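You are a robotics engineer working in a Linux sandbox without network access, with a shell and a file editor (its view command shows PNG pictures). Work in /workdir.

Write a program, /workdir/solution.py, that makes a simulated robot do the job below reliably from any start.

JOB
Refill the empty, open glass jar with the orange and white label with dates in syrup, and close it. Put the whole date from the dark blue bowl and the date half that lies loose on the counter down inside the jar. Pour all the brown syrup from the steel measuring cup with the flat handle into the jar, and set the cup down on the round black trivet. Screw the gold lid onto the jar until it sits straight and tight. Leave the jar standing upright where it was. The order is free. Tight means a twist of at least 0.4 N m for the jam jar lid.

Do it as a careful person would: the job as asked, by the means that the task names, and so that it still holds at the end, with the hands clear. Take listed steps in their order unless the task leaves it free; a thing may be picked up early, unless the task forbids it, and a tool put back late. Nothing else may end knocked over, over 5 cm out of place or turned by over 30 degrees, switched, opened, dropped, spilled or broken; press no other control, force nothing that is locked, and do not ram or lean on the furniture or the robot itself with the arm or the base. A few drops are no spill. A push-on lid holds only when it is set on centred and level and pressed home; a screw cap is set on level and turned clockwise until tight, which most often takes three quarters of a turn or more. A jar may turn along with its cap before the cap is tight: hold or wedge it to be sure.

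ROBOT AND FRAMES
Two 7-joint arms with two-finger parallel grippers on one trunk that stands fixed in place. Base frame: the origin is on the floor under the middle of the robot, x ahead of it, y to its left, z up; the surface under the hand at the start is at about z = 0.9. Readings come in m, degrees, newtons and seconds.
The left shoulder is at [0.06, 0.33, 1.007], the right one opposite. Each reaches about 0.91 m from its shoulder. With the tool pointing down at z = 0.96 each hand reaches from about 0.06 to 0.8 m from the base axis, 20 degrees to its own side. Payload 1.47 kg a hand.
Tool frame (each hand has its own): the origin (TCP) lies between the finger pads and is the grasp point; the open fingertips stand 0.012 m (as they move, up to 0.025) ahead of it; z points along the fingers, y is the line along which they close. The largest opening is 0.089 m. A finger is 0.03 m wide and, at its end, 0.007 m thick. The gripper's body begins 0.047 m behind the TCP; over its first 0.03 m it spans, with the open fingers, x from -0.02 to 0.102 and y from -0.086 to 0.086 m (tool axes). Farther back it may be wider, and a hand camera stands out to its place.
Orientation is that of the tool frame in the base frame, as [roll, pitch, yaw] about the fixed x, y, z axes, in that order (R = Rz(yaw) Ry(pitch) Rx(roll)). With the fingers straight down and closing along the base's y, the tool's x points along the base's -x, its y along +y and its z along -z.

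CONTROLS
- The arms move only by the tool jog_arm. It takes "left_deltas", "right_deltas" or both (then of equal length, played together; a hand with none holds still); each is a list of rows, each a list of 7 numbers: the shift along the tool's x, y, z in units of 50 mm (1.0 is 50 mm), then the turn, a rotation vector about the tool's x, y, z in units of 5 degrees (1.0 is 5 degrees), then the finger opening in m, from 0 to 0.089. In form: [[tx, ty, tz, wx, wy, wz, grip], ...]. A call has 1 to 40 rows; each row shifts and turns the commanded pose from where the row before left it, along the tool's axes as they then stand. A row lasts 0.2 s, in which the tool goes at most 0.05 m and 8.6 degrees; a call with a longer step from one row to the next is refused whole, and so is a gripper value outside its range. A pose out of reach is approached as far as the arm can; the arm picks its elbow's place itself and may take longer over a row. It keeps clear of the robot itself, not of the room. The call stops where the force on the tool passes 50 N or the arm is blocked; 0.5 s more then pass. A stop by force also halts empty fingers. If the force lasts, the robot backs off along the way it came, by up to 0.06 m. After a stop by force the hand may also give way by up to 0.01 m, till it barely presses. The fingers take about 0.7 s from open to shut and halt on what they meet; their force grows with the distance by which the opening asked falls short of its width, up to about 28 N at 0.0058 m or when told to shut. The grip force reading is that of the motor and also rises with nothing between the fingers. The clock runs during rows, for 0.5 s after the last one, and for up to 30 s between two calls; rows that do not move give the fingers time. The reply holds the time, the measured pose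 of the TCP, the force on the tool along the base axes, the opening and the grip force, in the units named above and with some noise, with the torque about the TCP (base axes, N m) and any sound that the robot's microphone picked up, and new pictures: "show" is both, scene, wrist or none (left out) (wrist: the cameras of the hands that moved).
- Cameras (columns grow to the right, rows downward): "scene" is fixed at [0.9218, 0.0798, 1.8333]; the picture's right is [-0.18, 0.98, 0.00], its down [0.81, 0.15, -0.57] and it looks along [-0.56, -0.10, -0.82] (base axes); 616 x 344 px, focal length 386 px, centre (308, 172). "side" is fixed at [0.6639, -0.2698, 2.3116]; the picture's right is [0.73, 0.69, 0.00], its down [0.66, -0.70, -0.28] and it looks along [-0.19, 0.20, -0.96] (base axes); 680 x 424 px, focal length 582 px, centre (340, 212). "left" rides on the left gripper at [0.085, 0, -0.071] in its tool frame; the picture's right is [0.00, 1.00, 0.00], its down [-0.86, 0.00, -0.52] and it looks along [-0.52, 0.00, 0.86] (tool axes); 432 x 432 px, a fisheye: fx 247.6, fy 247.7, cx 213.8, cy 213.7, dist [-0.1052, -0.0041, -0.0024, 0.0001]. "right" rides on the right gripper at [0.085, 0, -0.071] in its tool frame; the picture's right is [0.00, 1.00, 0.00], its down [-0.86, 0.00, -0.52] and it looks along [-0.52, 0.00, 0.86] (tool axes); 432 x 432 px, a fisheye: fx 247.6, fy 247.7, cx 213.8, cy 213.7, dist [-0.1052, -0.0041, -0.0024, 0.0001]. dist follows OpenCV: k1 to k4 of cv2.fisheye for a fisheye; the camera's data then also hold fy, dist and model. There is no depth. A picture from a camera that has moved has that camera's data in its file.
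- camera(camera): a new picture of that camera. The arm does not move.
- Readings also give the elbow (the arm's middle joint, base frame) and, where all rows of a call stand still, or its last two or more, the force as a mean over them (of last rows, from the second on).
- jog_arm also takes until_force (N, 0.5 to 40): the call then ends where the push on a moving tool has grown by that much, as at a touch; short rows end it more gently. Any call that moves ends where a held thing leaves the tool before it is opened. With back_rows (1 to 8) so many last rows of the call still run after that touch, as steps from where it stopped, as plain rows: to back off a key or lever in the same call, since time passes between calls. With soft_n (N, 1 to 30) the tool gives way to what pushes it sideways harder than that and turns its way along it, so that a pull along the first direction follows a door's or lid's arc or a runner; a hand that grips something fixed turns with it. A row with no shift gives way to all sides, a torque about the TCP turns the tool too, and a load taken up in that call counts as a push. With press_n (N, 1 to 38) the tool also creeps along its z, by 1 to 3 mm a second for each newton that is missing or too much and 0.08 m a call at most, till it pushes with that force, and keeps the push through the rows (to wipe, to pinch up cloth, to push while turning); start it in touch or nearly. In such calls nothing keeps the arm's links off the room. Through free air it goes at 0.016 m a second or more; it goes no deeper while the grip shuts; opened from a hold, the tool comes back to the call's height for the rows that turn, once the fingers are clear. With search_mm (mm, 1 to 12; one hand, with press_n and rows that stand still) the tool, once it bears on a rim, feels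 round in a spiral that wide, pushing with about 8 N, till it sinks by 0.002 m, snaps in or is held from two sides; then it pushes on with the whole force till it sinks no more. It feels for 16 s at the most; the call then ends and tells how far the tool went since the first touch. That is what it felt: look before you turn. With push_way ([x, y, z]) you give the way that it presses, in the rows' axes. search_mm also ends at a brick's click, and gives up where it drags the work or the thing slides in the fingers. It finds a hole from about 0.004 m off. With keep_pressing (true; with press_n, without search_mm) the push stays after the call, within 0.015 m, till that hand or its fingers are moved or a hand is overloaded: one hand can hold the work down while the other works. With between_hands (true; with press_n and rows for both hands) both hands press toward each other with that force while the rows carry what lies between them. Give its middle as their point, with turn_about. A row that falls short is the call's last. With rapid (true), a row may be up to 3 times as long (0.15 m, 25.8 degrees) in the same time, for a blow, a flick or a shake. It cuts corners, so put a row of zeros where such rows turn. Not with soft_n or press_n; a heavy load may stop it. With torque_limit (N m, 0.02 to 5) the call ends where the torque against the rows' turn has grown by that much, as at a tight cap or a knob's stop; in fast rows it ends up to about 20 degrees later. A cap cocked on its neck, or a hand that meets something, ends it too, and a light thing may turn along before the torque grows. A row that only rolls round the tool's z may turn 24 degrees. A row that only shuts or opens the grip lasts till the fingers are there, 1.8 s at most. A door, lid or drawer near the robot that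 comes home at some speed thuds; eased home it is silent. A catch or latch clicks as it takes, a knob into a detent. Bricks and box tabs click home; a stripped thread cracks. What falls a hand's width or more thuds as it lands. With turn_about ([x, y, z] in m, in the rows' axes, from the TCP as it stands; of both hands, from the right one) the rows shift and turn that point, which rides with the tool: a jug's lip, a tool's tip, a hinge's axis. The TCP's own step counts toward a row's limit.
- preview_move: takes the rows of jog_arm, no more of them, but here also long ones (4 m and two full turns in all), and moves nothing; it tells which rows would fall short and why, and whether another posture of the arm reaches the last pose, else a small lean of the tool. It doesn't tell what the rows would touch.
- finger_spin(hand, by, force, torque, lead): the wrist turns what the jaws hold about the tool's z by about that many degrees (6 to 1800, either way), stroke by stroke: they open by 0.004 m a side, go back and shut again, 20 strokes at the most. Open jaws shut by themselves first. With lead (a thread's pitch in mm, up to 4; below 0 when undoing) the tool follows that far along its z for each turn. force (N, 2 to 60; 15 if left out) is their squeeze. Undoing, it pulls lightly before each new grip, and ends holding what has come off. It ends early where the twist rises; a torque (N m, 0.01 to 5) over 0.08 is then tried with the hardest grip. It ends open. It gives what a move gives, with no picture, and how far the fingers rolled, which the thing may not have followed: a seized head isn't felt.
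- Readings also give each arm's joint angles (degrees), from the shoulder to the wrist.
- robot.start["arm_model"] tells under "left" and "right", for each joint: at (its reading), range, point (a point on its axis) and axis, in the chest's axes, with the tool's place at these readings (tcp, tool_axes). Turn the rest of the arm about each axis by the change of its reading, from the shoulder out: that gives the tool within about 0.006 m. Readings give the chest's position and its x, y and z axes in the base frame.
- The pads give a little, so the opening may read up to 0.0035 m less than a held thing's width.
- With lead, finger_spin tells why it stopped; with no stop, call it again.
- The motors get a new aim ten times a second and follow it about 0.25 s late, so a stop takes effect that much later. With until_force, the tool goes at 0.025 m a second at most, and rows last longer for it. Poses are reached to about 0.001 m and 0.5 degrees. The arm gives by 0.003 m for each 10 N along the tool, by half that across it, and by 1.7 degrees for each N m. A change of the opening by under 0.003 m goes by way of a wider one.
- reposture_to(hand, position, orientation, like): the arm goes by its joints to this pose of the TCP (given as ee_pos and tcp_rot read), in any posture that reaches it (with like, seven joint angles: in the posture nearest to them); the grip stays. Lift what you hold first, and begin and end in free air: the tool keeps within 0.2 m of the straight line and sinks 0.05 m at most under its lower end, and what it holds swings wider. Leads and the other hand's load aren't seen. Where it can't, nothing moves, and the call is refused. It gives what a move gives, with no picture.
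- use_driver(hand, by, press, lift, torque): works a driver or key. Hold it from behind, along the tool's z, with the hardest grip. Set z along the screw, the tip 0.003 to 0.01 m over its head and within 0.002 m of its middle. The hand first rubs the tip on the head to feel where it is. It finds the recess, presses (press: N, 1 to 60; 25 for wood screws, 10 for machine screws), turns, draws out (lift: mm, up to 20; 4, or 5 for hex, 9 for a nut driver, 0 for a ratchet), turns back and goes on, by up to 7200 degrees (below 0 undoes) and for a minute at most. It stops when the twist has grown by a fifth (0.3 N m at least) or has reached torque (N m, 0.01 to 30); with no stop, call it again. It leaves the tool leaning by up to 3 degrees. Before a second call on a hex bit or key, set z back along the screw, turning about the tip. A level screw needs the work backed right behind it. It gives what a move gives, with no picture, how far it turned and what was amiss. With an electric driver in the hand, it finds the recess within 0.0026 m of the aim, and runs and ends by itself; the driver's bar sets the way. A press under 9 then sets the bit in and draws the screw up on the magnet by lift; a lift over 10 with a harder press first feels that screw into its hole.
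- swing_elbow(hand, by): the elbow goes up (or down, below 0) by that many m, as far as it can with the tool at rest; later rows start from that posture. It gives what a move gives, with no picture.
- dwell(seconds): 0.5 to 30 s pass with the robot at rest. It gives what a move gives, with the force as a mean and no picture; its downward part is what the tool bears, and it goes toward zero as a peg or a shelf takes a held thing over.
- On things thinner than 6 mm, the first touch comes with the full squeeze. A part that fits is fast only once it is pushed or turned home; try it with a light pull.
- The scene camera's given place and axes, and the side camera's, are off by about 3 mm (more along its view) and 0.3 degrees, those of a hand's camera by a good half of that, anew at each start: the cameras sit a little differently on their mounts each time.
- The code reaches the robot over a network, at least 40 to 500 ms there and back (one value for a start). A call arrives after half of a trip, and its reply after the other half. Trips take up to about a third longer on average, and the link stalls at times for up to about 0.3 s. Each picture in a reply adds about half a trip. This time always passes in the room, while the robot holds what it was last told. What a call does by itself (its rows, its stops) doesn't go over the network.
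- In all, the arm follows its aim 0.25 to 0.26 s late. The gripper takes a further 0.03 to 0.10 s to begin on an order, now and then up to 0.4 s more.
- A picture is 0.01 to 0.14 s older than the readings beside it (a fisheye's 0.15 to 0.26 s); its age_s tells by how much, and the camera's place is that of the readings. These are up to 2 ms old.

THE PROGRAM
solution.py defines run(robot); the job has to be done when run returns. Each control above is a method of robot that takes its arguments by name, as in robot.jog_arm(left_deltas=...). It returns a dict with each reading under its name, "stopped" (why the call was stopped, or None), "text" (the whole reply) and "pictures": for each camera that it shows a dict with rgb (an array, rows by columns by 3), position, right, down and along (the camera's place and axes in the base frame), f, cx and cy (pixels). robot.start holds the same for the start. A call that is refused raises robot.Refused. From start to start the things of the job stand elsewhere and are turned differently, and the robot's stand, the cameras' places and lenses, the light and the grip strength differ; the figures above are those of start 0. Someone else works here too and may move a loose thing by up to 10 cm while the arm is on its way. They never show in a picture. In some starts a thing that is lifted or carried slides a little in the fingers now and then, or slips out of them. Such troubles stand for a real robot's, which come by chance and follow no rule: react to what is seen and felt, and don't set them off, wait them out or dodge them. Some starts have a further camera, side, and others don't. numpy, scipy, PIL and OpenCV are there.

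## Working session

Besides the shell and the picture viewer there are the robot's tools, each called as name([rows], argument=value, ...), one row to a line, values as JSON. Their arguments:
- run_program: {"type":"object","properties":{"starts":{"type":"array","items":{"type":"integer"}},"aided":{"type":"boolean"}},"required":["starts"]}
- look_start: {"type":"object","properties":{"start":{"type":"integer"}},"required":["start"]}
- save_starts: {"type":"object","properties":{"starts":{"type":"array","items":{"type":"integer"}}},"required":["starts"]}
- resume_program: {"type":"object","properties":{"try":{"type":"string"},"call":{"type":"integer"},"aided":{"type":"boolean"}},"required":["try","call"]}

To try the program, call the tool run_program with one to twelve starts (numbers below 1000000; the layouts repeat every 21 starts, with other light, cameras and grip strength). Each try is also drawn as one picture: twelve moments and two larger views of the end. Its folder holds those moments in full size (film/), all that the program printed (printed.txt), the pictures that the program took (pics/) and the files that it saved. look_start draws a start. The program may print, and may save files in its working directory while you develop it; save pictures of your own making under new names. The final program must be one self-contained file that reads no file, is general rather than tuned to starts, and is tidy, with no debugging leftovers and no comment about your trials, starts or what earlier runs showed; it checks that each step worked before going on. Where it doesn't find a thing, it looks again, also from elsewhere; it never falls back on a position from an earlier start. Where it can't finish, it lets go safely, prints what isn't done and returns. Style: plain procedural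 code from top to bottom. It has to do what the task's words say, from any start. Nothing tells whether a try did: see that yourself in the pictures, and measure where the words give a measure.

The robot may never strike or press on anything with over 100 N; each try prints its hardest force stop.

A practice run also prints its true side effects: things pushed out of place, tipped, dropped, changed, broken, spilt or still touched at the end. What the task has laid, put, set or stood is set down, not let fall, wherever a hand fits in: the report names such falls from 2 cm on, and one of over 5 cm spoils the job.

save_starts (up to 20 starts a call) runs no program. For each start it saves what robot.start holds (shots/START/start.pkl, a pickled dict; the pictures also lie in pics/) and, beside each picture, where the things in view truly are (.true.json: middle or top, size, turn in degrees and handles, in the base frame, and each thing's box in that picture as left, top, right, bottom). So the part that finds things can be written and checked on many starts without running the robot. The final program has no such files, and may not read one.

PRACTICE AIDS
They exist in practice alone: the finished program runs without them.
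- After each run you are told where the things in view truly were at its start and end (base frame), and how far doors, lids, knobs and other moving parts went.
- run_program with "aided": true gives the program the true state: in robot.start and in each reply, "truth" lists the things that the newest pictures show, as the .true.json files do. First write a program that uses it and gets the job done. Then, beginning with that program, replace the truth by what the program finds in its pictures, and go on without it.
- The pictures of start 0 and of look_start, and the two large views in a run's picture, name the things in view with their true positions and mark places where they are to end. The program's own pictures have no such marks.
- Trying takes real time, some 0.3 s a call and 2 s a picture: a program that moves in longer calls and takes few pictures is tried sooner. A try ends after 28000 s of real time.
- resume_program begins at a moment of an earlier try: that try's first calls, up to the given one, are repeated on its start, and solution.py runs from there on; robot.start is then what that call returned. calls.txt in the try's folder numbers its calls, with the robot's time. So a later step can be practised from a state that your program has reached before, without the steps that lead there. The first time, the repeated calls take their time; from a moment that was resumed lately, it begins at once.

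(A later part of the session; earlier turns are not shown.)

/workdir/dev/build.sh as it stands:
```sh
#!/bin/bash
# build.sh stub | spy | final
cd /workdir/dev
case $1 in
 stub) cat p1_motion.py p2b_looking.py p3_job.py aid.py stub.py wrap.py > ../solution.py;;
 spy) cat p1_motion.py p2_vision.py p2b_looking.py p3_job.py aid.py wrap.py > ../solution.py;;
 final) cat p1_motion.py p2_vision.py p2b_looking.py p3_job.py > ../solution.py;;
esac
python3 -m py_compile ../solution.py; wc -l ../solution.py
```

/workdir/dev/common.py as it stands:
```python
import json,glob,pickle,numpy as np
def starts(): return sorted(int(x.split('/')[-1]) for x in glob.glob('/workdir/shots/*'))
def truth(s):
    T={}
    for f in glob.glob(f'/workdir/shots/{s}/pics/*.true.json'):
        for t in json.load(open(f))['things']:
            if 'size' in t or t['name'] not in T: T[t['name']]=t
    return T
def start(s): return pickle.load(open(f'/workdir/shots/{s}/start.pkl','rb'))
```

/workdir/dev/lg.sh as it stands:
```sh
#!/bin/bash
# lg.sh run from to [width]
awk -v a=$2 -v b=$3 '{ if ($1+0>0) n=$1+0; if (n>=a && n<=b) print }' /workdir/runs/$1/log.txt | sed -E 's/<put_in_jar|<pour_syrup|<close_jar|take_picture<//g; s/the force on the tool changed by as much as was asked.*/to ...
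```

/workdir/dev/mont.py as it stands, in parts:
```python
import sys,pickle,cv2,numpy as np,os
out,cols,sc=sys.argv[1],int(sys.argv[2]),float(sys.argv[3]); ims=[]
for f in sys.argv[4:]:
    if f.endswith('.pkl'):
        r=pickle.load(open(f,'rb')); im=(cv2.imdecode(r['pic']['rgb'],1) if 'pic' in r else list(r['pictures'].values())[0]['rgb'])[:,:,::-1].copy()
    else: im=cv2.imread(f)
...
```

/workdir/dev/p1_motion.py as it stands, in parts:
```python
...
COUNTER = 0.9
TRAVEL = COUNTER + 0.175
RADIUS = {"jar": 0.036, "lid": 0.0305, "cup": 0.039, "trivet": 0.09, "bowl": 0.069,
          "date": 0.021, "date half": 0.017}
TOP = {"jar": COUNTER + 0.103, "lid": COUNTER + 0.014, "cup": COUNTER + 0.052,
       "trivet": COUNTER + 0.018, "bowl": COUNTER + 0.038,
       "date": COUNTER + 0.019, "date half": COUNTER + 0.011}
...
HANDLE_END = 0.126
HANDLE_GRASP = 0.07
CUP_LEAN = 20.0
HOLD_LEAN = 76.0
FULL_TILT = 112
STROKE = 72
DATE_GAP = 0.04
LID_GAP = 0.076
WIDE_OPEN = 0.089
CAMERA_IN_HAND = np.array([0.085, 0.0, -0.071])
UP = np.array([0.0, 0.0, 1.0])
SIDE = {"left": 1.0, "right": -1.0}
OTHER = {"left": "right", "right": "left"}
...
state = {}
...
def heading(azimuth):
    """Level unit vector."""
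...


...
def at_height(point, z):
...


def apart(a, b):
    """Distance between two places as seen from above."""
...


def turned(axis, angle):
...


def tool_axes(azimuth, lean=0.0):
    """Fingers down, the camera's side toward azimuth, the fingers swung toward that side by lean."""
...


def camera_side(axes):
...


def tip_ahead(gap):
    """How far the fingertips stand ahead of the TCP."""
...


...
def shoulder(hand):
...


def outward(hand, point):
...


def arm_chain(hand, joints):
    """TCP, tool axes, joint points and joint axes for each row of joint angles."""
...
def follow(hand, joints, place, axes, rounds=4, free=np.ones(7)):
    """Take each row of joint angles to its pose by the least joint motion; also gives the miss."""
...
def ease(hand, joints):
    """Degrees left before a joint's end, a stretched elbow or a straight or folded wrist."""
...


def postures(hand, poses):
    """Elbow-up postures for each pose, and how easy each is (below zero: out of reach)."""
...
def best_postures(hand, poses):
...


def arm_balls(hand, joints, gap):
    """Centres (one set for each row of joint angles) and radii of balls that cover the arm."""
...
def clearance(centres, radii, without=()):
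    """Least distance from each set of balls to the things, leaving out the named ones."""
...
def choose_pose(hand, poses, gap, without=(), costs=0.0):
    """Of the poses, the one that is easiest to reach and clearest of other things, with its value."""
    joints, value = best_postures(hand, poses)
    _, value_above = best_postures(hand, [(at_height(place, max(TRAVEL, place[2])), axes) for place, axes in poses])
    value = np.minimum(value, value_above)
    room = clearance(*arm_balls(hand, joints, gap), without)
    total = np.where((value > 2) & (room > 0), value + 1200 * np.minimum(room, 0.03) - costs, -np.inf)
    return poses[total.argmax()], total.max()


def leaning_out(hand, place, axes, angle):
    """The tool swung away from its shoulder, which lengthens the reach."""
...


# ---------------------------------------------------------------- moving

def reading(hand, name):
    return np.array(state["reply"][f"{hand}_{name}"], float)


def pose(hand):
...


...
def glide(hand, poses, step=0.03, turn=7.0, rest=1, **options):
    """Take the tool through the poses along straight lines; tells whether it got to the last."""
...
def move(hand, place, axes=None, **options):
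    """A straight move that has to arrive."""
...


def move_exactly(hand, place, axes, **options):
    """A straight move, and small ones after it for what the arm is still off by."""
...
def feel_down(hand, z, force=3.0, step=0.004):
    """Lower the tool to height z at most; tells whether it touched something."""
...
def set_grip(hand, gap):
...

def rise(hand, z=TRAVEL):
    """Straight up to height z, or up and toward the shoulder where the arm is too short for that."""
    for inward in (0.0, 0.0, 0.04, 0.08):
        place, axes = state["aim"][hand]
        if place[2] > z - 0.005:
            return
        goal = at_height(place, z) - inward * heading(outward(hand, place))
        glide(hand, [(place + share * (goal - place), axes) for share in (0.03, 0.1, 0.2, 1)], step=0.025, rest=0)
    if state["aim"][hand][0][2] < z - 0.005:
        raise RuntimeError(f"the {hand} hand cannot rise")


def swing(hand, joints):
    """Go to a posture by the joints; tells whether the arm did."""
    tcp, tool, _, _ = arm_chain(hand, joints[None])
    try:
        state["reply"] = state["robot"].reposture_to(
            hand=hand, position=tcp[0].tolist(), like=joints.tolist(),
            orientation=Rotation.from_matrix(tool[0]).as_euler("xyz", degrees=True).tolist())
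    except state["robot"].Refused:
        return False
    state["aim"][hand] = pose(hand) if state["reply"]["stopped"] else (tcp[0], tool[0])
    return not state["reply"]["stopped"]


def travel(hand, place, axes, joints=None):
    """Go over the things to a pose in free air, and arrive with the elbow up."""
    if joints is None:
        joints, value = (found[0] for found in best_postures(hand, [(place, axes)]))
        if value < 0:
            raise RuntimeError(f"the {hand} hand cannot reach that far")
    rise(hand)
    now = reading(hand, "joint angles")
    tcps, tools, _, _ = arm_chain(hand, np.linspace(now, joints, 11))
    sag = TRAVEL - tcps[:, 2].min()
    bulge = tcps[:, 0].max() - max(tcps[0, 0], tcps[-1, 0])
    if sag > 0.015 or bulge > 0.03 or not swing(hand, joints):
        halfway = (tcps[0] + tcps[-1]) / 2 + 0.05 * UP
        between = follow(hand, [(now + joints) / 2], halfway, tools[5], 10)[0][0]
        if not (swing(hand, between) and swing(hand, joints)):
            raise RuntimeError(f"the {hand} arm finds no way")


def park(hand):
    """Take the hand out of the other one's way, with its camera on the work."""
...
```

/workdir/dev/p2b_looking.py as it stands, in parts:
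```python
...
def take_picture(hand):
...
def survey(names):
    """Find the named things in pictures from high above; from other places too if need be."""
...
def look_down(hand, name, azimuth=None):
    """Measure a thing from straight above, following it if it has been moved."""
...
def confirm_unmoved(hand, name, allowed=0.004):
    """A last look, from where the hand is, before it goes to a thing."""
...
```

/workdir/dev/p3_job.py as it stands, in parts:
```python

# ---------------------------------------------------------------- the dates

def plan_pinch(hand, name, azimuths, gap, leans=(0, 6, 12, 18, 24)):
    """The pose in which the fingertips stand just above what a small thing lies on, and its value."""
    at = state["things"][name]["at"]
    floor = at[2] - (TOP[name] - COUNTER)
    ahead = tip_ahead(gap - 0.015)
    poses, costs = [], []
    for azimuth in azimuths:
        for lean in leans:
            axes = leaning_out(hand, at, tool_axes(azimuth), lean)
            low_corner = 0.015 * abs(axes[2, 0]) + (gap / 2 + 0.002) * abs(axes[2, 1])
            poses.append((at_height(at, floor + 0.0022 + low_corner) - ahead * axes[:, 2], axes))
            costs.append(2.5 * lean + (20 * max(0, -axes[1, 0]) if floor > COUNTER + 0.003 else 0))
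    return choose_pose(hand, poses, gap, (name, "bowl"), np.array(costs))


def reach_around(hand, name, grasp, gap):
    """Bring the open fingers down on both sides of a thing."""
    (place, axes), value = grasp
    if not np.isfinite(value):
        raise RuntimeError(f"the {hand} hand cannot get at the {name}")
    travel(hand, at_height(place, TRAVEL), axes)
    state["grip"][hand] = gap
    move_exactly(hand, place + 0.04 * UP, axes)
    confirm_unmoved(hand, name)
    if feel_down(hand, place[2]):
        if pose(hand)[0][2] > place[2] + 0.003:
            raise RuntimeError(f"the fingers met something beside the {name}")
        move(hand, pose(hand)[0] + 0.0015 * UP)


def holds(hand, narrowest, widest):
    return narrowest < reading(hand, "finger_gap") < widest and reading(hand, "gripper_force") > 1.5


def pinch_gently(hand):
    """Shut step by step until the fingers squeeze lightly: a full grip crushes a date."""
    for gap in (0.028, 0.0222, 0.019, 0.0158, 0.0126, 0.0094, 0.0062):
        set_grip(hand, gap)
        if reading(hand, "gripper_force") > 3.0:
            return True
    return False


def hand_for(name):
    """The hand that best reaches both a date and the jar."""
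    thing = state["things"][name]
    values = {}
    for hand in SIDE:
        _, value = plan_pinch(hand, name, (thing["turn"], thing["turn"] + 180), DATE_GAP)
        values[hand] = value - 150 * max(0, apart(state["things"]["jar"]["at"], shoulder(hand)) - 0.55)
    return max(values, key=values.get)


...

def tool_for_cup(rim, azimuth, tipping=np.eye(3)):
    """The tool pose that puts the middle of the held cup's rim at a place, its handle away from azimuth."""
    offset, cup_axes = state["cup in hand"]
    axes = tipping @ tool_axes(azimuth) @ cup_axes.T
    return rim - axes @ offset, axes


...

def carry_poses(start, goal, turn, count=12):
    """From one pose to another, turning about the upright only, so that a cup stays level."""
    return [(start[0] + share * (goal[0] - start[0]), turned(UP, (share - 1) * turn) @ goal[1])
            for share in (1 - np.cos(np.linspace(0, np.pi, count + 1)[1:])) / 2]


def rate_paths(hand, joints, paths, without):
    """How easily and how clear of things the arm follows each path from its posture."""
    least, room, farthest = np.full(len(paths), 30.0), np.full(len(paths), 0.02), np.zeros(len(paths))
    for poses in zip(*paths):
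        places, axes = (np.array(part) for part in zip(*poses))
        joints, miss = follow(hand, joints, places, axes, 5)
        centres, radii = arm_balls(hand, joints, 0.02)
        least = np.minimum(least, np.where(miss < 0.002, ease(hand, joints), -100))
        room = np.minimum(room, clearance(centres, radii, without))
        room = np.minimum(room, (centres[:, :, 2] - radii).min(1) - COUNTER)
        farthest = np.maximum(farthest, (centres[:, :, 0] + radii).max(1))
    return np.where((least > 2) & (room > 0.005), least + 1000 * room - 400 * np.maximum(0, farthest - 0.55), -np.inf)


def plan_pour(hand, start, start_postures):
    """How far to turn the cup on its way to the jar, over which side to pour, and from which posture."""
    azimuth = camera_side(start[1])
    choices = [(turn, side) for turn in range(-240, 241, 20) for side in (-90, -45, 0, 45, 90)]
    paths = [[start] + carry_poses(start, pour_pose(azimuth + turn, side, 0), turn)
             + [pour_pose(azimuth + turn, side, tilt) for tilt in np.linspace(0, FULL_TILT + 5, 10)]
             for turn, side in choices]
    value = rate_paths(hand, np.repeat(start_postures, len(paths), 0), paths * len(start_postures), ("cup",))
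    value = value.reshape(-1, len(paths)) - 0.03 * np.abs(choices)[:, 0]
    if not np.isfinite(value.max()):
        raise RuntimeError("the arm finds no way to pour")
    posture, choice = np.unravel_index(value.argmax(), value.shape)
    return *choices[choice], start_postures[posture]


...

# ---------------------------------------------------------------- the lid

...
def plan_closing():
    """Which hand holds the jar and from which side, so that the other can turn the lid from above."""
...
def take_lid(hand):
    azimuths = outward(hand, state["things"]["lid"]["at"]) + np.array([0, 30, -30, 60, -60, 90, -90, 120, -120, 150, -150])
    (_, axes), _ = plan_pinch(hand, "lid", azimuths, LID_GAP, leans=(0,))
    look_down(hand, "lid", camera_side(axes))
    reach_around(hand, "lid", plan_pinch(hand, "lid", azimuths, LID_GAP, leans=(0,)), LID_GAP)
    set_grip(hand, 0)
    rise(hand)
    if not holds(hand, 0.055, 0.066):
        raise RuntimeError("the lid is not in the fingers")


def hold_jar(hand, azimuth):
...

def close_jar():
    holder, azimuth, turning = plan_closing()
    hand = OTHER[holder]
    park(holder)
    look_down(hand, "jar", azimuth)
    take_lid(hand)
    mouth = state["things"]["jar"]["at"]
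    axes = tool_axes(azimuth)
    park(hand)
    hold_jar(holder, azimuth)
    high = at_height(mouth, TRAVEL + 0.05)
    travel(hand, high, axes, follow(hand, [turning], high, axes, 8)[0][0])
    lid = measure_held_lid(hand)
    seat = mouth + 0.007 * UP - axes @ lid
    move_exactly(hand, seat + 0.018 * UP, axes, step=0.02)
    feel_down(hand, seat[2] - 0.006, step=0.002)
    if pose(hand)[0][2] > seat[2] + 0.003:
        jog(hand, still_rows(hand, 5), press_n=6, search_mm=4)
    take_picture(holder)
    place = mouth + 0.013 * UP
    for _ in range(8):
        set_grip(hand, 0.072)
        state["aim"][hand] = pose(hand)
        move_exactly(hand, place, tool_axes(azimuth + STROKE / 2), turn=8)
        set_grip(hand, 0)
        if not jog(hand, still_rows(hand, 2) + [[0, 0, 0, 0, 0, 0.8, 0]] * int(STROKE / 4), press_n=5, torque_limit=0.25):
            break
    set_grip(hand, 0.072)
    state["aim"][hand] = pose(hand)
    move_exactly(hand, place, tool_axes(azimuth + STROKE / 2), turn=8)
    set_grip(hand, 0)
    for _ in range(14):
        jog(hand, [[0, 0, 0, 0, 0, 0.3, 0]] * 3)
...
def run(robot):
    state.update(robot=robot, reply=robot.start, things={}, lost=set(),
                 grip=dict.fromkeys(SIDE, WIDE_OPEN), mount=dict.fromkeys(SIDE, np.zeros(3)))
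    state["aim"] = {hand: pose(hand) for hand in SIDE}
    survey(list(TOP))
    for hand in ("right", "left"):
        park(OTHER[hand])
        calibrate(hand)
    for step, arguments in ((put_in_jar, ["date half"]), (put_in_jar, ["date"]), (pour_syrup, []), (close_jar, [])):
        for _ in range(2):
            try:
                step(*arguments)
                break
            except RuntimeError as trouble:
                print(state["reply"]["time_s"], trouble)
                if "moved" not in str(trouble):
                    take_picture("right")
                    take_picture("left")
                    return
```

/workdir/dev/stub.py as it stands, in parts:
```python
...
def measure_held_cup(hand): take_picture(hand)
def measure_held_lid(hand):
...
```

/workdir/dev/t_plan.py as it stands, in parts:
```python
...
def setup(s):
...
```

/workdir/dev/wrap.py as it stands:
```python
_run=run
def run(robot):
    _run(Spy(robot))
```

```bash
cd /workdir/dev; cat > t_lean.py <<'EOF'
from t_plan import *
seen=set()
for s in starts():
    th=setup(s); at=th['date']['at']; k=tuple(at[:2].round(2))
    if k in seen: continue
    seen.add(k); o=f'{s} {k}'
    for h in SIDE:
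        o+=f' | {h} {apart(at,shoulder(h)):.3f}'
        for about in (0,15,30):
          for z in (0.931,0.96):
            best=None
            for across in range(0,25,1):
                R=turned([0,-1,0],across)@turned([1,0,0],-SIDE[h]*about)@tool_axes(90)
                j,v=best_postures(h,[(at_height(at,z-0.025)-0.025*R[:,2],R)])
                if v[0]>8: best=across;break
            o+=f' {best}'
          o+=';'
    print(o)
EOF
python3 t_lean.py; python3 mont.py m 3 1 ../runs/012_start8/c{057,061,066}.pkl ../runs/012_start5/c073.pkl ../runs/011_start0/c{043,069}.pkl 2>&1 | tail -1; ls ../runs/012_start8/*.date
```

```text
0 (np.float64(0.69), np.float64(-0.06)) | left 0.743 10 12; 1 3; 0 0; | right 0.689 0 0; 0 0; 0 0;
1 (np.float64(0.74), np.float64(-0.11)) | left 0.812 None None; 18 20; 11 12; | right 0.718 4 6; 0 1; 0 0;
2 (np.float64(0.69), np.float64(-0.11)) | left 0.770 17 19; 7 9; 0 0; | right 0.671 0 0; 0 0; 0 0;
5 (np.float64(0.64), np.float64(-0.01)) | left 0.674 0 0; 0 0; 0 0; | right 0.666 0 0; 0 0; 0 0;
6 (np.float64(0.69), np.float64(-0.01)) | left 0.717 4 6; 0 0; 0 0; | right 0.710 3 4; 0 0; 0 0;
9 (np.float64(0.74), np.float64(-0.06)) | left 0.785 20 22; 12 14; 5 7; | right 0.735 8 10; 2 4; 0 0;
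16 (np.float64(0.64), np.float64(-0.06)) | left 0.700 0 2; 0 0; 0 0; | right 0.643 0 0; 0 0; 0 0;
FileNotFoundError: [Errno 2] No such file or directory: '../runs/012_start8/c057.pkl'
../runs/012_start8/c058.date
../runs/012_start8/c061.date
```

View /workdir/pics/m.png

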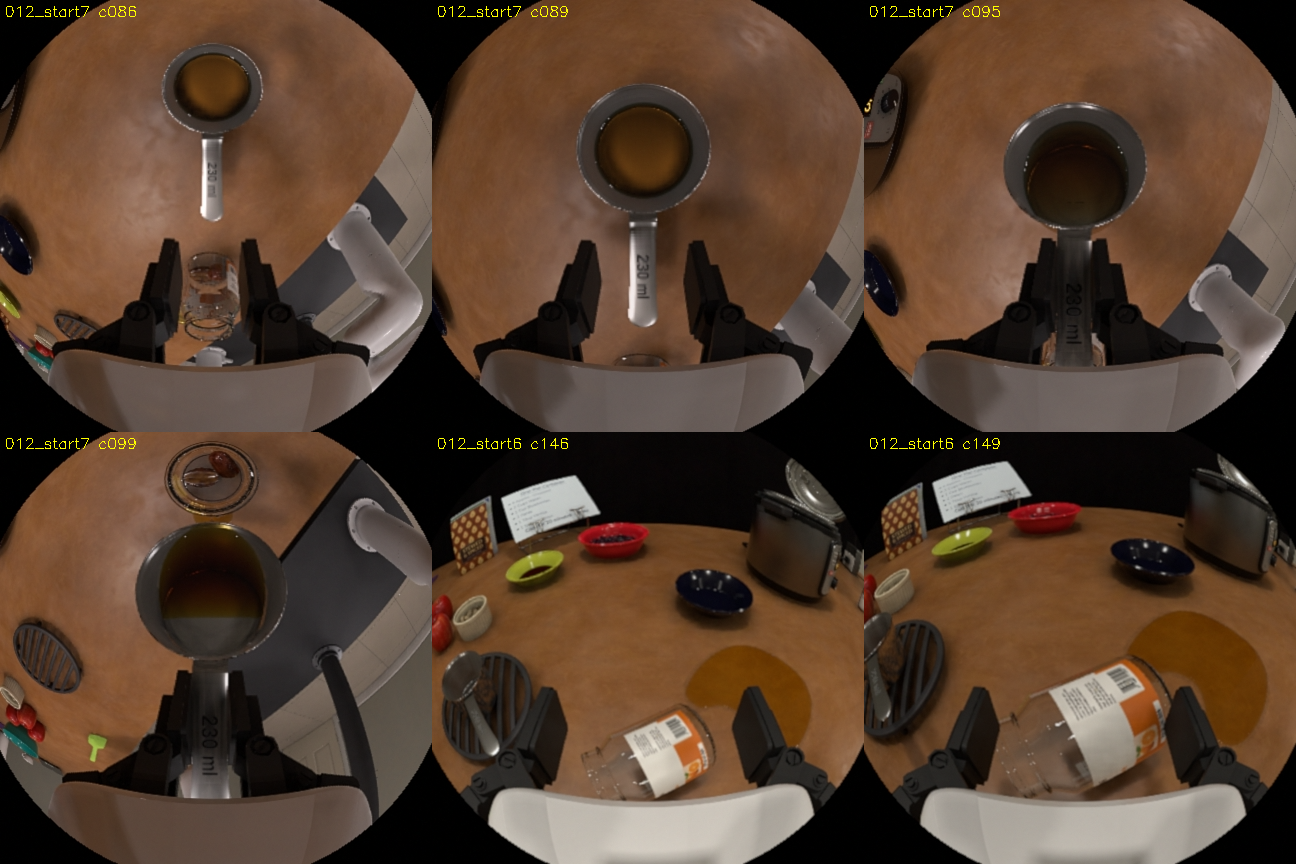

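```bash
cd /workdir/dev
python3 - <<'EOF'
s=open('p1_motion.py').read()
s=s.replace('''HANDLE_GRASP = 0.07
CUP_LEAN = 20.0
''','HOVER = 0.035\n').replace('DATE_GAP = 0.04\n','DATE_GAP = 0.038\n')
s=s.replace('''    _, value_above = best_postures(hand, [(at_height(place, max(TRAVEL, place[2])), axes) for place, axes in poses])
''','''    _, value_above = best_postures(hand, [(place + HOVER * UP, axes) for place, axes in poses])
''')
s=s.replace('''    total = np.where((value > 2) & (room > 0), value + 1200 * np.minimum(room, 0.03) - costs, -np.inf)''',
'''    total = np.where((value > 4) & (room > 0), value + 1200 * np.minimum(room, 0.03) - costs, -np.inf)''')
s=s.replace('''

# ---------------------------------------------------------------- moving
''','''

def lifted(hand, place, axes, z=TRAVEL):
    """The pose at height z above another, leaning out as far as the arm needs to reach it."""
    poses = [(at_height(place, z), leaning_out(hand, place, axes, lean)) for lean in range(0, 31, 3)]
    joints, value = best_postures(hand, poses)
    return poses[np.argmax((value > 0) & (joints[:, 3] > 35))]


# ---------------------------------------------------------------- moving
''')
old=s[s.index('def rise'):s.index('def swing')]
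new='''def rise(hand, z=TRAVEL):
    """Straight up to height z, slowly at first."""
    place, axes = state["aim"][hand]
    if place[2] < z - 0.005:
        first = [(at_height(place, min(z, place[2] + height)), axes) for height in (0.004, 0.014, HOVER)]
        if not glide(hand, first + [lifted(hand, place, axes, z)], step=0.025, turn=4, rest=0):
            raise RuntimeError(f"the {hand} hand was stopped on its way up")


'''
s=s.replace(old,new)
old=s[s.index('def swing'):s.index('def travel')]
new='''def swing(hand, joints):
    """Go to a posture by the joints; tells whether the arm found a way."""
    tcp, tool, _, _ = arm_chain(hand, joints[None])
    try:
        state["reply"] = state["robot"].reposture_to(
            hand=hand, position=tcp[0].tolist(), like=joints.tolist(),
            orientation=Rotation.from_matrix(tool[0]).as_euler("xyz", degrees=True).tolist())
    except state["robot"].Refused:
        return False
    state["aim"][hand] = (tcp[0], tool[0])
    if state["reply"]["stopped"]:
        state["aim"][hand] = pose(hand)
        raise RuntimeError(f"the {hand} arm was stopped: {state['reply']['stopped']}")
    return True


'''
s=s.replace(old,new)
open('p1_motion.py','w').write(s)

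s=open('p3_job.py').read()
old=s[:s.index('def holds')]
new='''

# ---------------------------------------------------------------- the dates

def plan_pinch(hand, name, azimuths, gap, leans=(0, 3, 6, 9, 12, 16, 20, 25)):
    """The pose in which the fingertips touch what a small thing lies on, and its value."""
    at = state["things"][name]["at"]
    floor = at[2] - (TOP[name] - COUNTER)
    poses, costs = [], []
    for azimuth in azimuths:
        for lean in leans:
            axes = leaning_out(hand, at, tool_axes(azimuth), lean)
            low_corner = 0.015 * abs(axes[2, 0]) + (gap / 2 + 0.005) * abs(axes[2, 1])
            poses.append((at_height(at, floor + low_corner) - tip_ahead(gap) * axes[:, 2], axes))
            costs.append(6 * lean + (20 * max(0, -axes[1, 0]) if floor > COUNTER + 0.003 else 0))
    return choose_pose(hand, poses, gap, (name, "bowl"), np.array(costs))


def reach_around(hand, name, grasp, gap):
    """Bring the open fingers down on both sides of a thing until they touch what it lies on."""
    (place, axes), value = grasp
    if not np.isfinite(value):
        raise RuntimeError(f"the {hand} hand cannot get at the {name}")
    travel(hand, *lifted(hand, place, axes))
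    state["grip"][hand] = gap
    move_exactly(hand, place + HOVER * UP, axes)
    confirm_unmoved(hand, name)
    if not feel_down(hand, place[2] + 0.004):
        feel_down(hand, place[2] - 0.003, force=2.0, step=0.001)
    if pose(hand)[0][2] > place[2] + 0.005:
        raise RuntimeError(f"the fingers met something beside the {name}")


'''
s=s.replace(old,new)
old=s[s.index('def pinch_gently'):s.index('def hand_for')]
new='''def pinch_gently(hand):
    """Shut step by step until the fingers squeeze lightly: a full grip crushes a date."""
    while reading(hand, "finger_gap") > 0.008:
        set_grip(hand, min(0.028, reading(hand, "finger_gap") - 0.0034))
        if reading(hand, "finger_gap") > state["grip"][hand] + 0.0023 and reading(hand, "gripper_force") > 3:
            return True
    return False


'''
s=s.replace(old,new)
old=s[s.index('def tool_for_cup'):s.index('def carry_poses')]
new='''def tool_for_cup(rim, azimuth, tilt=0.0):
    """The tool pose that puts the middle of the held cup's rim at a place, its lip toward azimuth."""
    offset, lean = state["cup in hand"]
    axes = tool_axes(azimuth, lean - tilt)
    return rim - axes @ offset, axes


def pour_pose(azimuth, tilt):
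    """The lip stays over the near half of the jar's mouth and sinks as the cup tilts clear of the neck."""
    height = np.interp(tilt, [0, 40, 60, 80], [0.075, 0.038, 0.025, 0.018])
    lip = state["things"]["jar"]["at"] - 0.006 * heading(azimuth) + height * UP
    return tool_for_cup(lip - RADIUS["cup"] * tool_axes(azimuth, -tilt)[:, 0], azimuth, tilt)


'''
s=s.replace(old,new)
s=s.replace("centres, radii = arm_balls(hand, joints, 0.02)","centres, radii = arm_balls(hand, joints, WIDE_OPEN)")
old=s[s.index('def plan_pour'):s.index('# ---------------------------------------------------------------- the lid')]
new='''def pour_path(start, turn):
    azimuth = camera_side(start[1]) + turn
    return ([start] + carry_poses(start, pour_pose(azimuth, 0), turn)
            + [pour_pose(azimuth, tilt) for tilt in np.linspace(0, FULL_TILT + 8, 10)])


def plan_pour(hand):
    """How to grip the cup across its rim, in which posture, and how far to turn it on its way to the jar."""
    cup = state["things"]["cup"]
    choices, paths, joints = [], [], []
    for lean in (0, 20, 35):
        state["cup in hand"] = (RIM_IN_HAND, lean)
        for skew in (-50, -25, 0, 25, 50):
            place, axes = tool_for_cup(cup["at"], cup["turn"] + 180 + skew)
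            above = (at_height(place, TRAVEL + 0.005), axes)
            found, value = postures(hand, [above])
            for turn in range(-220, 221, 20):
                path = [above, (place, axes)] + pour_path(above, turn)
                for posture in np.unique(found[value > 2].round(1), axis=0):
                    choices.append((lean, skew, turn))
                    paths.append(path)
                    joints.append(posture)
    value = rate_paths(hand, joints, paths, ("cup",)) - np.abs(choices) @ [0.05, 0.05, 0.02] if paths else [-np.inf]
    if not np.isfinite(np.max(value)):
        raise RuntimeError("the arm finds no way to pour")
    return *choices[np.argmax(value)], joints[np.argmax(value)]


def plan_set_down(hand):
    """How far to turn the cup on its way to the trivet, and where on it the cup goes."""
    start = state["aim"][hand]
    azimuth = camera_side(start[1])
    trivet, jar = state["things"]["trivet"]["at"], state["things"]["jar"]["at"]
    choices, paths, costs = [], [], []
    for turn in np.arange(-270, 271, 15):
        for short in (0.0, 0.025):
            rim = trivet - short * heading(outward(hand, trivet)) + (TOP["cup"] - COUNTER) * UP
            above = tool_for_cup(at_height(rim, TRAVEL + 0.005), azimuth + turn)
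            choices.append((turn, rim))
            paths.append(carry_poses(start, above, turn) + [tool_for_cup(rim, azimuth + turn)])
            handle_end = rim + HANDLE_END * heading(azimuth + turn + state["handle"])
            costs.append(0.01 * abs(turn) + 800 * short - 120 * min(0.25, apart(handle_end, jar)))
    joints = np.tile(reading(hand, "joint angles"), (len(paths), 1))
    value = rate_paths(hand, joints, paths, ("cup", "trivet")) - costs
    if not np.isfinite(value.max()):
        raise RuntimeError("the arm finds no way to the trivet")
    return choices[value.argmax()]


def take_cup(hand):
    """Grip the cup across its rim, its handle away from the camera, and lift it; gives the planned turn."""
    cup = look_down(hand, "cup", state["things"]["cup"]["turn"] + 180)
    lean, skew, turn, joints = plan_pour(hand)
    print("pour plan", lean, skew, turn)
    state["cup in hand"], state["handle"] = (RIM_IN_HAND, lean), 180 - skew
    place, axes = tool_for_cup(cup["at"], cup["turn"] + 180 + skew)
    above = (at_height(place, TRAVEL + 0.005), axes)
    travel(hand, *above, joints)
    state["grip"][hand] = WIDE_OPEN
    move_exactly(hand, place + HOVER * UP, axes)
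    confirm_unmoved(hand, "cup")
    if feel_down(hand, place[2], force=2.0):
        raise RuntimeError("the fingers met something beside the cup")
    set_grip(hand, 2 * RADIUS["cup"] + 0.003)
    set_grip(hand, 0)
    if not holds(hand, 0.07, 0.083):
        raise RuntimeError("the fingers missed the cup")
    measure_held_cup(hand)
    glide(hand, carry_poses((place, axes), above, 0))
    return turn


def pour_syrup():
    hand = "right"
    park(OTHER[hand])
    look_down(hand, "jar")
    turn = take_cup(hand)
    measure_held_cup(hand)
    start = state["aim"][hand]
    azimuth = camera_side(start[1]) + turn
    place, axes = pour_pose(azimuth, 0)
    if not glide(hand, carry_poses(start, (place - 0.035 * heading(azimuth), axes), turn), step=0.02, turn=5, rest=2):
        raise RuntimeError("the cup did not get to the jar")
    confirm_unmoved(hand, "jar")
    tilt = 0
    for goal in (35, 55, 80, FULL_TILT):
        if not glide(hand, [pour_pose(azimuth, angle) for angle in np.arange(tilt, goal + 0.1, 2.5 if goal == 35 else 1.0)], step=0.008, rest=2):
            raise RuntimeError("the pour was cut short")
        tilt = goal
        measure_held_cup(hand)
    state["reply"] = state["robot"].dwell(seconds=4)
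    measure_held_cup(hand)
    glide(hand, [pour_pose(azimuth, angle) for angle in np.linspace(tilt, 0, 24)])
    measure_held_cup(hand)

    turn, rim = plan_set_down(hand)
    start = state["aim"][hand]
    azimuth = camera_side(start[1]) + turn
    glide(hand, carry_poses(start, tool_for_cup(at_height(rim, TRAVEL + 0.005), azimuth), turn), rest=2)
    confirm_unmoved(hand, "trivet")
    place, axes = tool_for_cup(rim, azimuth)
    move(hand, place + 0.015 * UP, axes, step=0.015)
    feel_down(hand, place[2] - 0.01, force=2.0, step=0.002)
    set_grip(hand, WIDE_OPEN)
    rise(hand)
    state["things"]["cup"] = {"at": rim, "turn": azimuth + state["handle"]}
    look_down(hand, "cup", azimuth)


'''
s=s.replace(old,new)

old=s[s.index('def close_jar'):s.index('    take_picture(holder)\n    place = mouth')]
new='''def close_jar():
    holder, azimuth, turning = plan_closing()
    hand = OTHER[holder]
    park(holder)
    take_lid(hand)
    mouth = look_down(hand, "jar")["at"]
    axes = state["aim"][hand][1]
    lid = measure_held_lid(hand)
    seat = mouth + 0.007 * UP - axes @ lid
    move(hand, at_height(seat, TRAVEL), axes)
    move_exactly(hand, seat + 0.016 * UP, axes, step=0.02)
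    take_picture(hand)
    feel_down(hand, seat[2] - 0.006, force=2.0, step=0.002)
    print("seat", pose(hand)[0][2] - seat[2])
    set_grip(hand, 0.072)
    rise(hand)
    state["things"]["lid"]["at"] = mouth + 0.007 * UP
    look_down(hand, "lid")
    park(hand)
    hold_jar(holder, azimuth)
    axes = tool_axes(azimuth)
    high = at_height(mouth, TRAVEL + 0.05)
    travel(hand, high, axes, follow(hand, [turning], high, axes, 8)[0][0])
    take_picture(hand)
'''
s=s.replace(old,new)
s=s.replace('''LID_GAP)
    set_grip(hand, 0)
    rise(hand)''','''LID_GAP)
    move(hand, pose(hand)[0] + 0.0055 * UP)
    set_grip(hand, 0)
    rise(hand)''')
s=s.replace('''                if "moved" not in str(trouble):
                    take_picture("right")
                    take_picture("left")
                    return
''','''                take_picture("right")
                take_picture("left")
                if "moved" not in str(trouble) and step != put_in_jar:
                    return
                survey(list(state["things"]))
''')
open('p3_job.py','w').write(s)
s=open('p1_motion.py').read()
s=s.replace("UP = np.array([0.0, 0.0, 1.0])","RIM_IN_HAND = np.array([0.0, 0.0, -0.002])\nUP = np.array([0.0, 0.0, 1.0])")
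open('p1_motion.py','w').write(s)
EOF
cat > t_plan2.py <<'EOF'
from t_plan import *
for s in (list(map(int,sys.argv[1:])) or starts()):
    th=setup(s); t0=time.time(); h='right'; cup=th['cup']; o=''
    for n in ('date half','date'):
        hh=hand_for(n); (p,R),v=plan_pinch(hh,n,(th[n]['turn'],th[n]['turn']+180),DATE_GAP); o+=f" {hh[0]}{np.degrees(np.arccos(min(1,-R[2,2]))):.0f}/{v:.0f}"
        del th[n]
    try:
        lean,skew,turn,q=plan_pour(h); state['cup in hand']=(RIM_IN_HAND,lean); state['handle']=180-skew
        place, axes = tool_for_cup(cup["at"], cup["turn"] + 180+skew); above = (at_height(place, TRAVEL + 0.005), axes)
        az=camera_side(axes)+turn; e0=ease(h,q[None])[0]; q=q[None]; e=99; far=0; room=9; j3=0
        for p,R in carry_poses(above,pour_pose(az,0),turn)+[pour_pose(az,t) for t in list(range(0,115,5))+list(range(110,-1,-5))]:
            q,m=follow(h,q,p,R); e=min(e,ease(h,q)[0]); c,r=arm_balls(h,q,0.08); far=max(far,(c[0,:,0]+r).max()); room=min(room,clearance(c,r,('cup',))[0]); j3=max(j3,abs(q[0,2]))
        state['aim']={h:(p,R)}; state['reply']={'right_joint angles':q[0]}
        t2,rim=plan_set_down(h); th['cup']=dict(at=rim,turn=az+t2+180-skew)
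        H,a,tq=plan_closing()
        print(s,o,f"| e0 {e0:.0f} lean {lean} skew {skew} turn {turn} way {(az+180)%360-180:.0f} e {e:.0f} far {far:.2f} room {room:.3f} j3 {j3:.0f} | t2 {t2} off {apart(rim,th['trivet']['at']):.3f} | {H} {a} {tq[6]:.0f}  {time.time()-t0:.1f}s")
    except RuntimeError as x: print(s,x)
EOF
python3 t_plan2.py; ./build.sh stub
```

```text
0  r0/71 r0/50 | e0 57 lean 20 skew 0 turn 200 way 118 e 29 far 0.60 room 0.032 j3 35 | t2 -90 off 0.000 | left 0 42  1.8s
1  l0/71 r6/15 | e0 52 lean 20 skew 50 turn -120 way -48 e 33 far 0.55 room 0.017 j3 67 | t2 45 off 0.000 | right -60 -7  1.9s
2  r0/44 r0/67 | e0 51 lean 20 skew 25 turn -20 way 82 e 43 far 0.58 room 0.032 j3 108 | t2 -15 off 0.000 | left 10 14  1.9s
3  r0/71 r0/50 | e0 49 lean 20 skew 0 turn -120 way -69 e 32 far 0.54 room 0.032 j3 46 | t2 105 off 0.000 | left 60 -6  1.9s
4  l0/71 r0/50 | e0 38 lean 35 skew 50 turn 40 way 110 e 19 far 0.43 room 0.031 j3 34 | t2 -75 off 0.000 | right -170 -118  1.8s
5  r0/71 r0/70 | e0 46 lean 20 skew 0 turn 40 way 163 e 23 far 0.57 room 0.024 j3 72 | t2 -135 off 0.000 | left 40 14  1.9s
6 the arm finds no way to the trivet
7  r0/71 r0/50 | e0 48 lean 20 skew 0 turn 0 way -60 e 39 far 0.53 room 0.032 j3 47 | t2 105 off 0.000 | right -50 11  1.8s
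8  r0/71 r0/50 | e0 47 lean 35 skew 0 turn 60 way -79 e 46 far 0.53 room 0.037 j3 67 | t2 30 off 0.000 | left -100 121  1.7s
9  r0/71 r9/-6 | e0 48 lean 20 skew 50 turn 40 way -81 e 39 far 0.56 room 0.032 j3 45 | t2 135 off 0.025 | left -100 121  1.7s
10  l0/70 r6/24 | e0 40 lean 20 skew 25 turn 40 way -91 e 32 far 0.56 room 0.032 j3 29 | t2 60 off 0.000 | left -10 46  1.8s
11  l0/71 r6/24 | e0 40 lean 20 skew 50 turn 40 way 153 e 38 far 0.54 room 0.016 j3 78 | t2 -105 off 0.025 | left 50 4  1.9s
13  l0/71 r0/50 | e0 52 lean 20 skew -25 turn -20 way 96 e 36 far 0.56 room 0.032 j3 35 | t2 45 off 0.000 | left -20 43  1.8s
14  l0/71 r6/15 | e0 47 lean 20 skew 50 turn 40 way 122 e 43 far 0.64 room 0.032 j3 19 | t2 -75 off 0.000 | left 0 35  1.9s
15  l0/71 r0/67 | e0 47 lean 35 skew -50 turn 40 way 136 e 32 far 0.54 room 0.024 j3 80 | t2 -15 off 0.000 | left 60 -9  1.7s
16  l0/37 r0/71 | e0 48 lean 20 skew 0 turn 0 way -81 e 30 far 0.49 room 0.032 j3 78 | t2 105 off 0.000 | left -10 51  1.9s
17  l0/62 r0/50 | e0 37 lean 20 skew -25 turn -220 way -87 e 41 far 0.56 room 0.032 j3 101 | t2 105 off 0.000 | left -20 49  1.9s
18  r0/71 r6/15 | e0 31 lean 20 skew -50 turn 0 way 127 e 25 far 0.58 room 0.032 j3 35 | t2 0 off 0.000 | left -110 120  1.8s
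19  l0/71 r9/-6 | e0 48 lean 20 skew 0 turn 0 way -75 e 41 far 0.54 room 0.032 j3 32 | t2 30 off 0.000 | left 20 21  1.8s
827 ../solution.py
```

```bash
cd /workdir/dev; python3 - <<'EOF'
s=open('p3_job.py').read()
s=s.replace('''    choices, paths, joints = [], [], []
    for lean in (0, 20, 35):
''','''    choices, paths, joints, costs = [], [], [], []
    for lean in (5, 20, 35):
        beyond = apart(state["things"]["trivet"]["at"], shoulder(hand)) - 0.64 - 0.26 * np.sin(np.radians(lean))
''')
s=s.replace('''                    joints.append(posture)
''','''                    joints.append(posture)
                    costs.append(0.05 * (lean + abs(skew)) + 0.02 * abs(turn) + 400 * max(0, beyond))
''')
s=s.replace("- np.abs(choices) @ [0.05, 0.05, 0.02] if paths","- costs if paths").replace("for short in (0.0, 0.025)","for short in (0.0, 0.015)")
open('p3_job.py','w').write(s)
EOF
python3 t_plan2.py 4 6 9 11 14; ./build.sh stub
```

```text
4  l0/71 r0/50 | e0 38 lean 35 skew 50 turn 40 way 110 e 19 far 0.43 room 0.031 j3 34 | t2 -75 off 0.000 | right -170 -118  1.8s
6  r0/71 r6/24 | e0 58 lean 35 skew -50 turn 0 way 114 e 41 far 0.58 room 0.034 j3 35 | t2 -45 off 0.000 | left 0 42  1.8s
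9  r0/71 r9/-6 | e0 48 lean 20 skew 50 turn 40 way -81 e 39 far 0.56 room 0.032 j3 45 | t2 135 off 0.015 | left -100 121  1.7s
11  l0/71 r6/24 | e0 45 lean 35 skew 50 turn 20 way 133 e 36 far 0.55 room 0.027 j3 34 | t2 -105 off 0.000 | left 50 4  1.9s
14  l0/71 r6/15 | e0 47 lean 20 skew 50 turn 40 way 122 e 43 far 0.64 room 0.032 j3 19 | t2 -75 off 0.000 | left 0 35  2.0s
829 ../solution.py
```

run_program(starts=[1,4,6,7], aided=true)

```text
start 1: the program ran to its end; ended at 339 s after 202 calls; force stops 0; side effects: none; picture: runs/013_start1/film.png
truly, at the start (base frame, m): date middle [0.743, -0.108, 0.916], turned -90.0 degrees; orange marmalade jar middle [0.328, -0.02, 0.951], turned -32.0 degrees; date half middle [0.489, -0.144, 0.906], turned 143.0 degrees; measuring cup middle [0.418, -0.363, 0.926], turned -158.0 degrees; trivet middle [0.43, 0.148, 0.909], turned 3.0 degrees; jam jar lid middle [0.39, -0.15, 0.907], turned -90.0 degrees
truly, at the end (base frame, m): date middle [0.32, -0.011, 0.914], turned -98.0 degrees; orange marmalade jar middle [0.328, -0.02, 0.951], turned -33.0 degrees; date half middle [0.346, -0.017, 0.91], turned 120.0 degrees; measuring cup middle [0.406, 0.184, 0.944], turned 125.0 degrees; trivet middle [0.43, 0.148, 0.909], turned 3.0 degrees; spatula middle [0.4, 0.509, 0.904], turned -90.0 degrees; apple middle [0.625, 0.535, 0.933], turned 10.0 degrees; apple middle [0.65, 0.44, 0.933], turned -40.0 degrees
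truly, parts that move: pressure key slides from 0 (shut) to 2 (open) mm: -0 at the start, -0 to -0 on the way, -0 at the end; steam key slides from 0 (shut) to 2 (open) mm: -0 at the start, -0 to -0 on the way, -0 at the end; stop key slides from 0 (shut) to 2 (open) mm: -0 at the start, -0 to -0 on the way, -0 at the end; simmer key slides from 0 (shut) to 2 (open) mm: -0 at the start, -0 to -0 on the way, -0 at the end; minutes dial turns from 0 (shut) to 270 (open) degrees: 0 at the start, 0 to 0 on the way, 0 at the end; warm key slides from 0 (shut) to 2 (open) mm: -0 at the start, -0 to -0 on the way, -0 at the end; start key slides from 0 (shut) to 2 (open) mm: -0 at the start, -0 to -0 on the way, -0 at the end; pantry cupboard door turns from 0 (shut) to 108 (open) degrees: 0 at the start, 0 to 0 on the way, 0 at the end
pour plan 20 50 -120
seat 9.973521082762282e-05

start 4: the program ran to its end; ended at 418 s after 209 calls; force stops 0; side effects: none; picture: runs/013_start4/film.png
truly, at the start (base frame, m): date middle [0.693, -0.058, 0.916], turned -90.0 degrees; orange marmalade jar middle [0.298, 0.024, 0.951], turned 56.0 degrees; date half middle [0.473, -0.127, 0.906], turned 88.0 degrees; measuring cup middle [0.316, -0.413, 0.926], turned -160.0 degrees; trivet middle [0.398, 0.285, 0.909], turned 28.0 degrees; jam jar lid middle [0.34, -0.1, 0.907], turned -90.0 degrees; pressure key middle [0.709, -0.337, 1.053], slid to -0.0 (shut 0.0, open 0.002)
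truly, at the end (base frame, m): date middle [0.31, 0.013, 0.914], turned -137.0 degrees; orange marmalade jar middle [0.298, 0.024, 0.951], turned 56.0 degrees; date half middle [0.297, 0.038, 0.91], turned -63.0 degrees; measuring cup middle [0.368, 0.316, 0.944], turned 134.0 degrees; trivet middle [0.398, 0.285, 0.909], turned 28.0 degrees; spatula middle [0.35, 0.559, 0.904], turned -90.0 degrees; apple middle [0.575, 0.585, 0.933], turned 10.0 degrees; apple middle [0.6, 0.49, 0.933], turned -40.0 degrees
truly, parts that move: pressure key slides from 0 (shut) to 2 (open) mm: -0 at the start, -0 to -0 on the way, -0 at the end; steam key slides from 0 (shut) to 2 (open) mm: -0 at the start, -0 to -0 on the way, -0 at the end; minutes dial turns from 0 (shut) to 270 (open) degrees: 0 at the start, 0 to 0 on the way, 0 at the end; stop key slides from 0 (shut) to 2 (open) mm: -0 at the start, -0 to -0 on the way, -0 at the end; dial turns from 0 (shut) to 355 (open) degrees: 0 at the start, 0 to 0 on the way, 0 at the end; start key slides from 0 (shut) to 2 (open) mm: -0 at the start, -0 to -0 on the way, -0 at the end
pour plan 35 50 40
seat -0.0001998704235501858

start 6: the program ran to its end; ended at 345 s after 215 calls; force stops 0; side effects: none; picture: runs/013_start6/film.png
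truly, at the start (base frame, m): date middle [0.693, -0.008, 0.916], turned -90.0 degrees; orange marmalade jar middle [0.457, 0.025, 0.951], turned -49.0 degrees; date half middle [0.295, 0.228, 0.906], turned -152.0 degrees; measuring cup middle [0.467, -0.238, 0.926], turned -16.0 degrees; trivet middle [0.472, 0.335, 0.909], turned 18.0 degrees; jam jar lid middle [0.34, -0.05, 0.907], turned -90.0 degrees
truly, at the end (base frame, m): date middle [0.441, 0.03, 0.912], turned -94.0 degrees; orange marmalade jar middle [0.458, 0.025, 0.951], turned -49.0 degrees; date half middle [0.472, 0.028, 0.91], turned -162.0 degrees; measuring cup middle [0.491, 0.299, 0.944], turned -60.0 degrees; trivet middle [0.472, 0.335, 0.909], turned 18.0 degrees; spatula middle [0.35, 0.609, 0.904], turned -90.0 degrees; apple middle [0.6, 0.54, 0.933], turned -40.0 degrees; apple middle [0.575, 0.635, 0.933], turned 10.0 degrees; dial middle [0.6, -0.67, 0.948], turned to 0.0 degrees (shut 0.0, open 355.0)
truly, parts that move: pressure key slides from 0 (shut) to 2 (open) mm: -0 at the start, -0 to -0 on the way, -0 at the end; steam key slides from 0 (shut) to 2 (open) mm: -0 at the start, -0 to -0 on the way, -0 at the end; stop key slides from 0 (shut) to 2 (open) mm: -0 at the start, -0 to -0 on the way, -0 at the end; simmer key slides from 0 (shut) to 2 (open) mm: -0 at the start, -0 to -0 on the way, -0 at the end; warm key slides from 0 (shut) to 2 (open) mm: -0 at the start, -0 to -0 on the way, -0 at the end; minutes dial turns from 0 (shut) to 270 (open) degrees: 0 at the start, 0 to 0 on the way, 0 at the end; start key slides from 0 (shut) to 2 (open) mm: -0 at the start, -0 to -0 on the way, -0 at the end; dial turns from 0 (shut) to 355 (open) degrees: 0 at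 the start, 0 to 0 on the way, 0 at the end
pour plan 35 -50 0
seat -0.00039875081044193905

start 7: the program ran to its end; ended at 411 s after 202 calls; force stops 0; side effects: none; picture: runs/013_start7/film.png
truly, at the start (base frame, m): date middle [0.693, -0.058, 0.916], turned -90.0 degrees; orange marmalade jar middle [0.355, -0.206, 0.951], turned -110.0 degrees; date half middle [0.351, 0.03, 0.906], turned -98.0 degrees; measuring cup middle [0.449, -0.376, 0.926], turned 120.0 degrees; trivet middle [0.503, 0.177, 0.909], turned -103.0 degrees; jam jar lid middle [0.34, -0.1, 0.907], turned -90.0 degrees
truly, at the end (base frame, m): date middle [0.354, -0.227, 0.915], turned 173.0 degrees; orange marmalade jar middle [0.355, -0.206, 0.951], turned -111.0 degrees; date half middle [0.364, -0.204, 0.91], turned -159.0 degrees; measuring cup middle [0.472, 0.147, 0.944], turned -135.0 degrees; trivet middle [0.503, 0.177, 0.909], turned -103.0 degrees; spatula middle [0.35, 0.559, 0.904], turned -90.0 degrees; jam jar lid middle [0.355, -0.206, 1.0], turned -116.0 degrees; apple middle [0.575, 0.585, 0.933], turned 10.0 degrees; apple middle [0.6, 0.49, 0.933], turned -40.0 degrees
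truly, parts that move: minutes dial turns from 0 (shut) to 270 (open) degrees: 0 at the start, 0 to 0 on the way, 0 at the end; steam key slides from 0 (shut) to 2 (open) mm: -0 at the start, -0 to -0 on the way, -0 at the end; stop key slides from 0 (shut) to 2 (open) mm: -0 at the start, -0 to -0 on the way, -0 at the end; pressure key slides from 0 (shut) to 2 (open) mm: -0 at the start, -0 to -0 on the way, -0 at the end; dial turns from 0 (shut) to 355 (open) degrees: 0 at the start, 0 to 0 on the way, 0 at the end; warm key slides from 0 (shut) to 2 (open) mm: -0 at the start, -0 to -0 on the way, -0 at the end; start key slides from 0 (shut) to 2 (open) mm: -0 at the start, -0 to -0 on the way, -0 at the end
pour plan 20 0 0
seat 0.00020107216314046994
```

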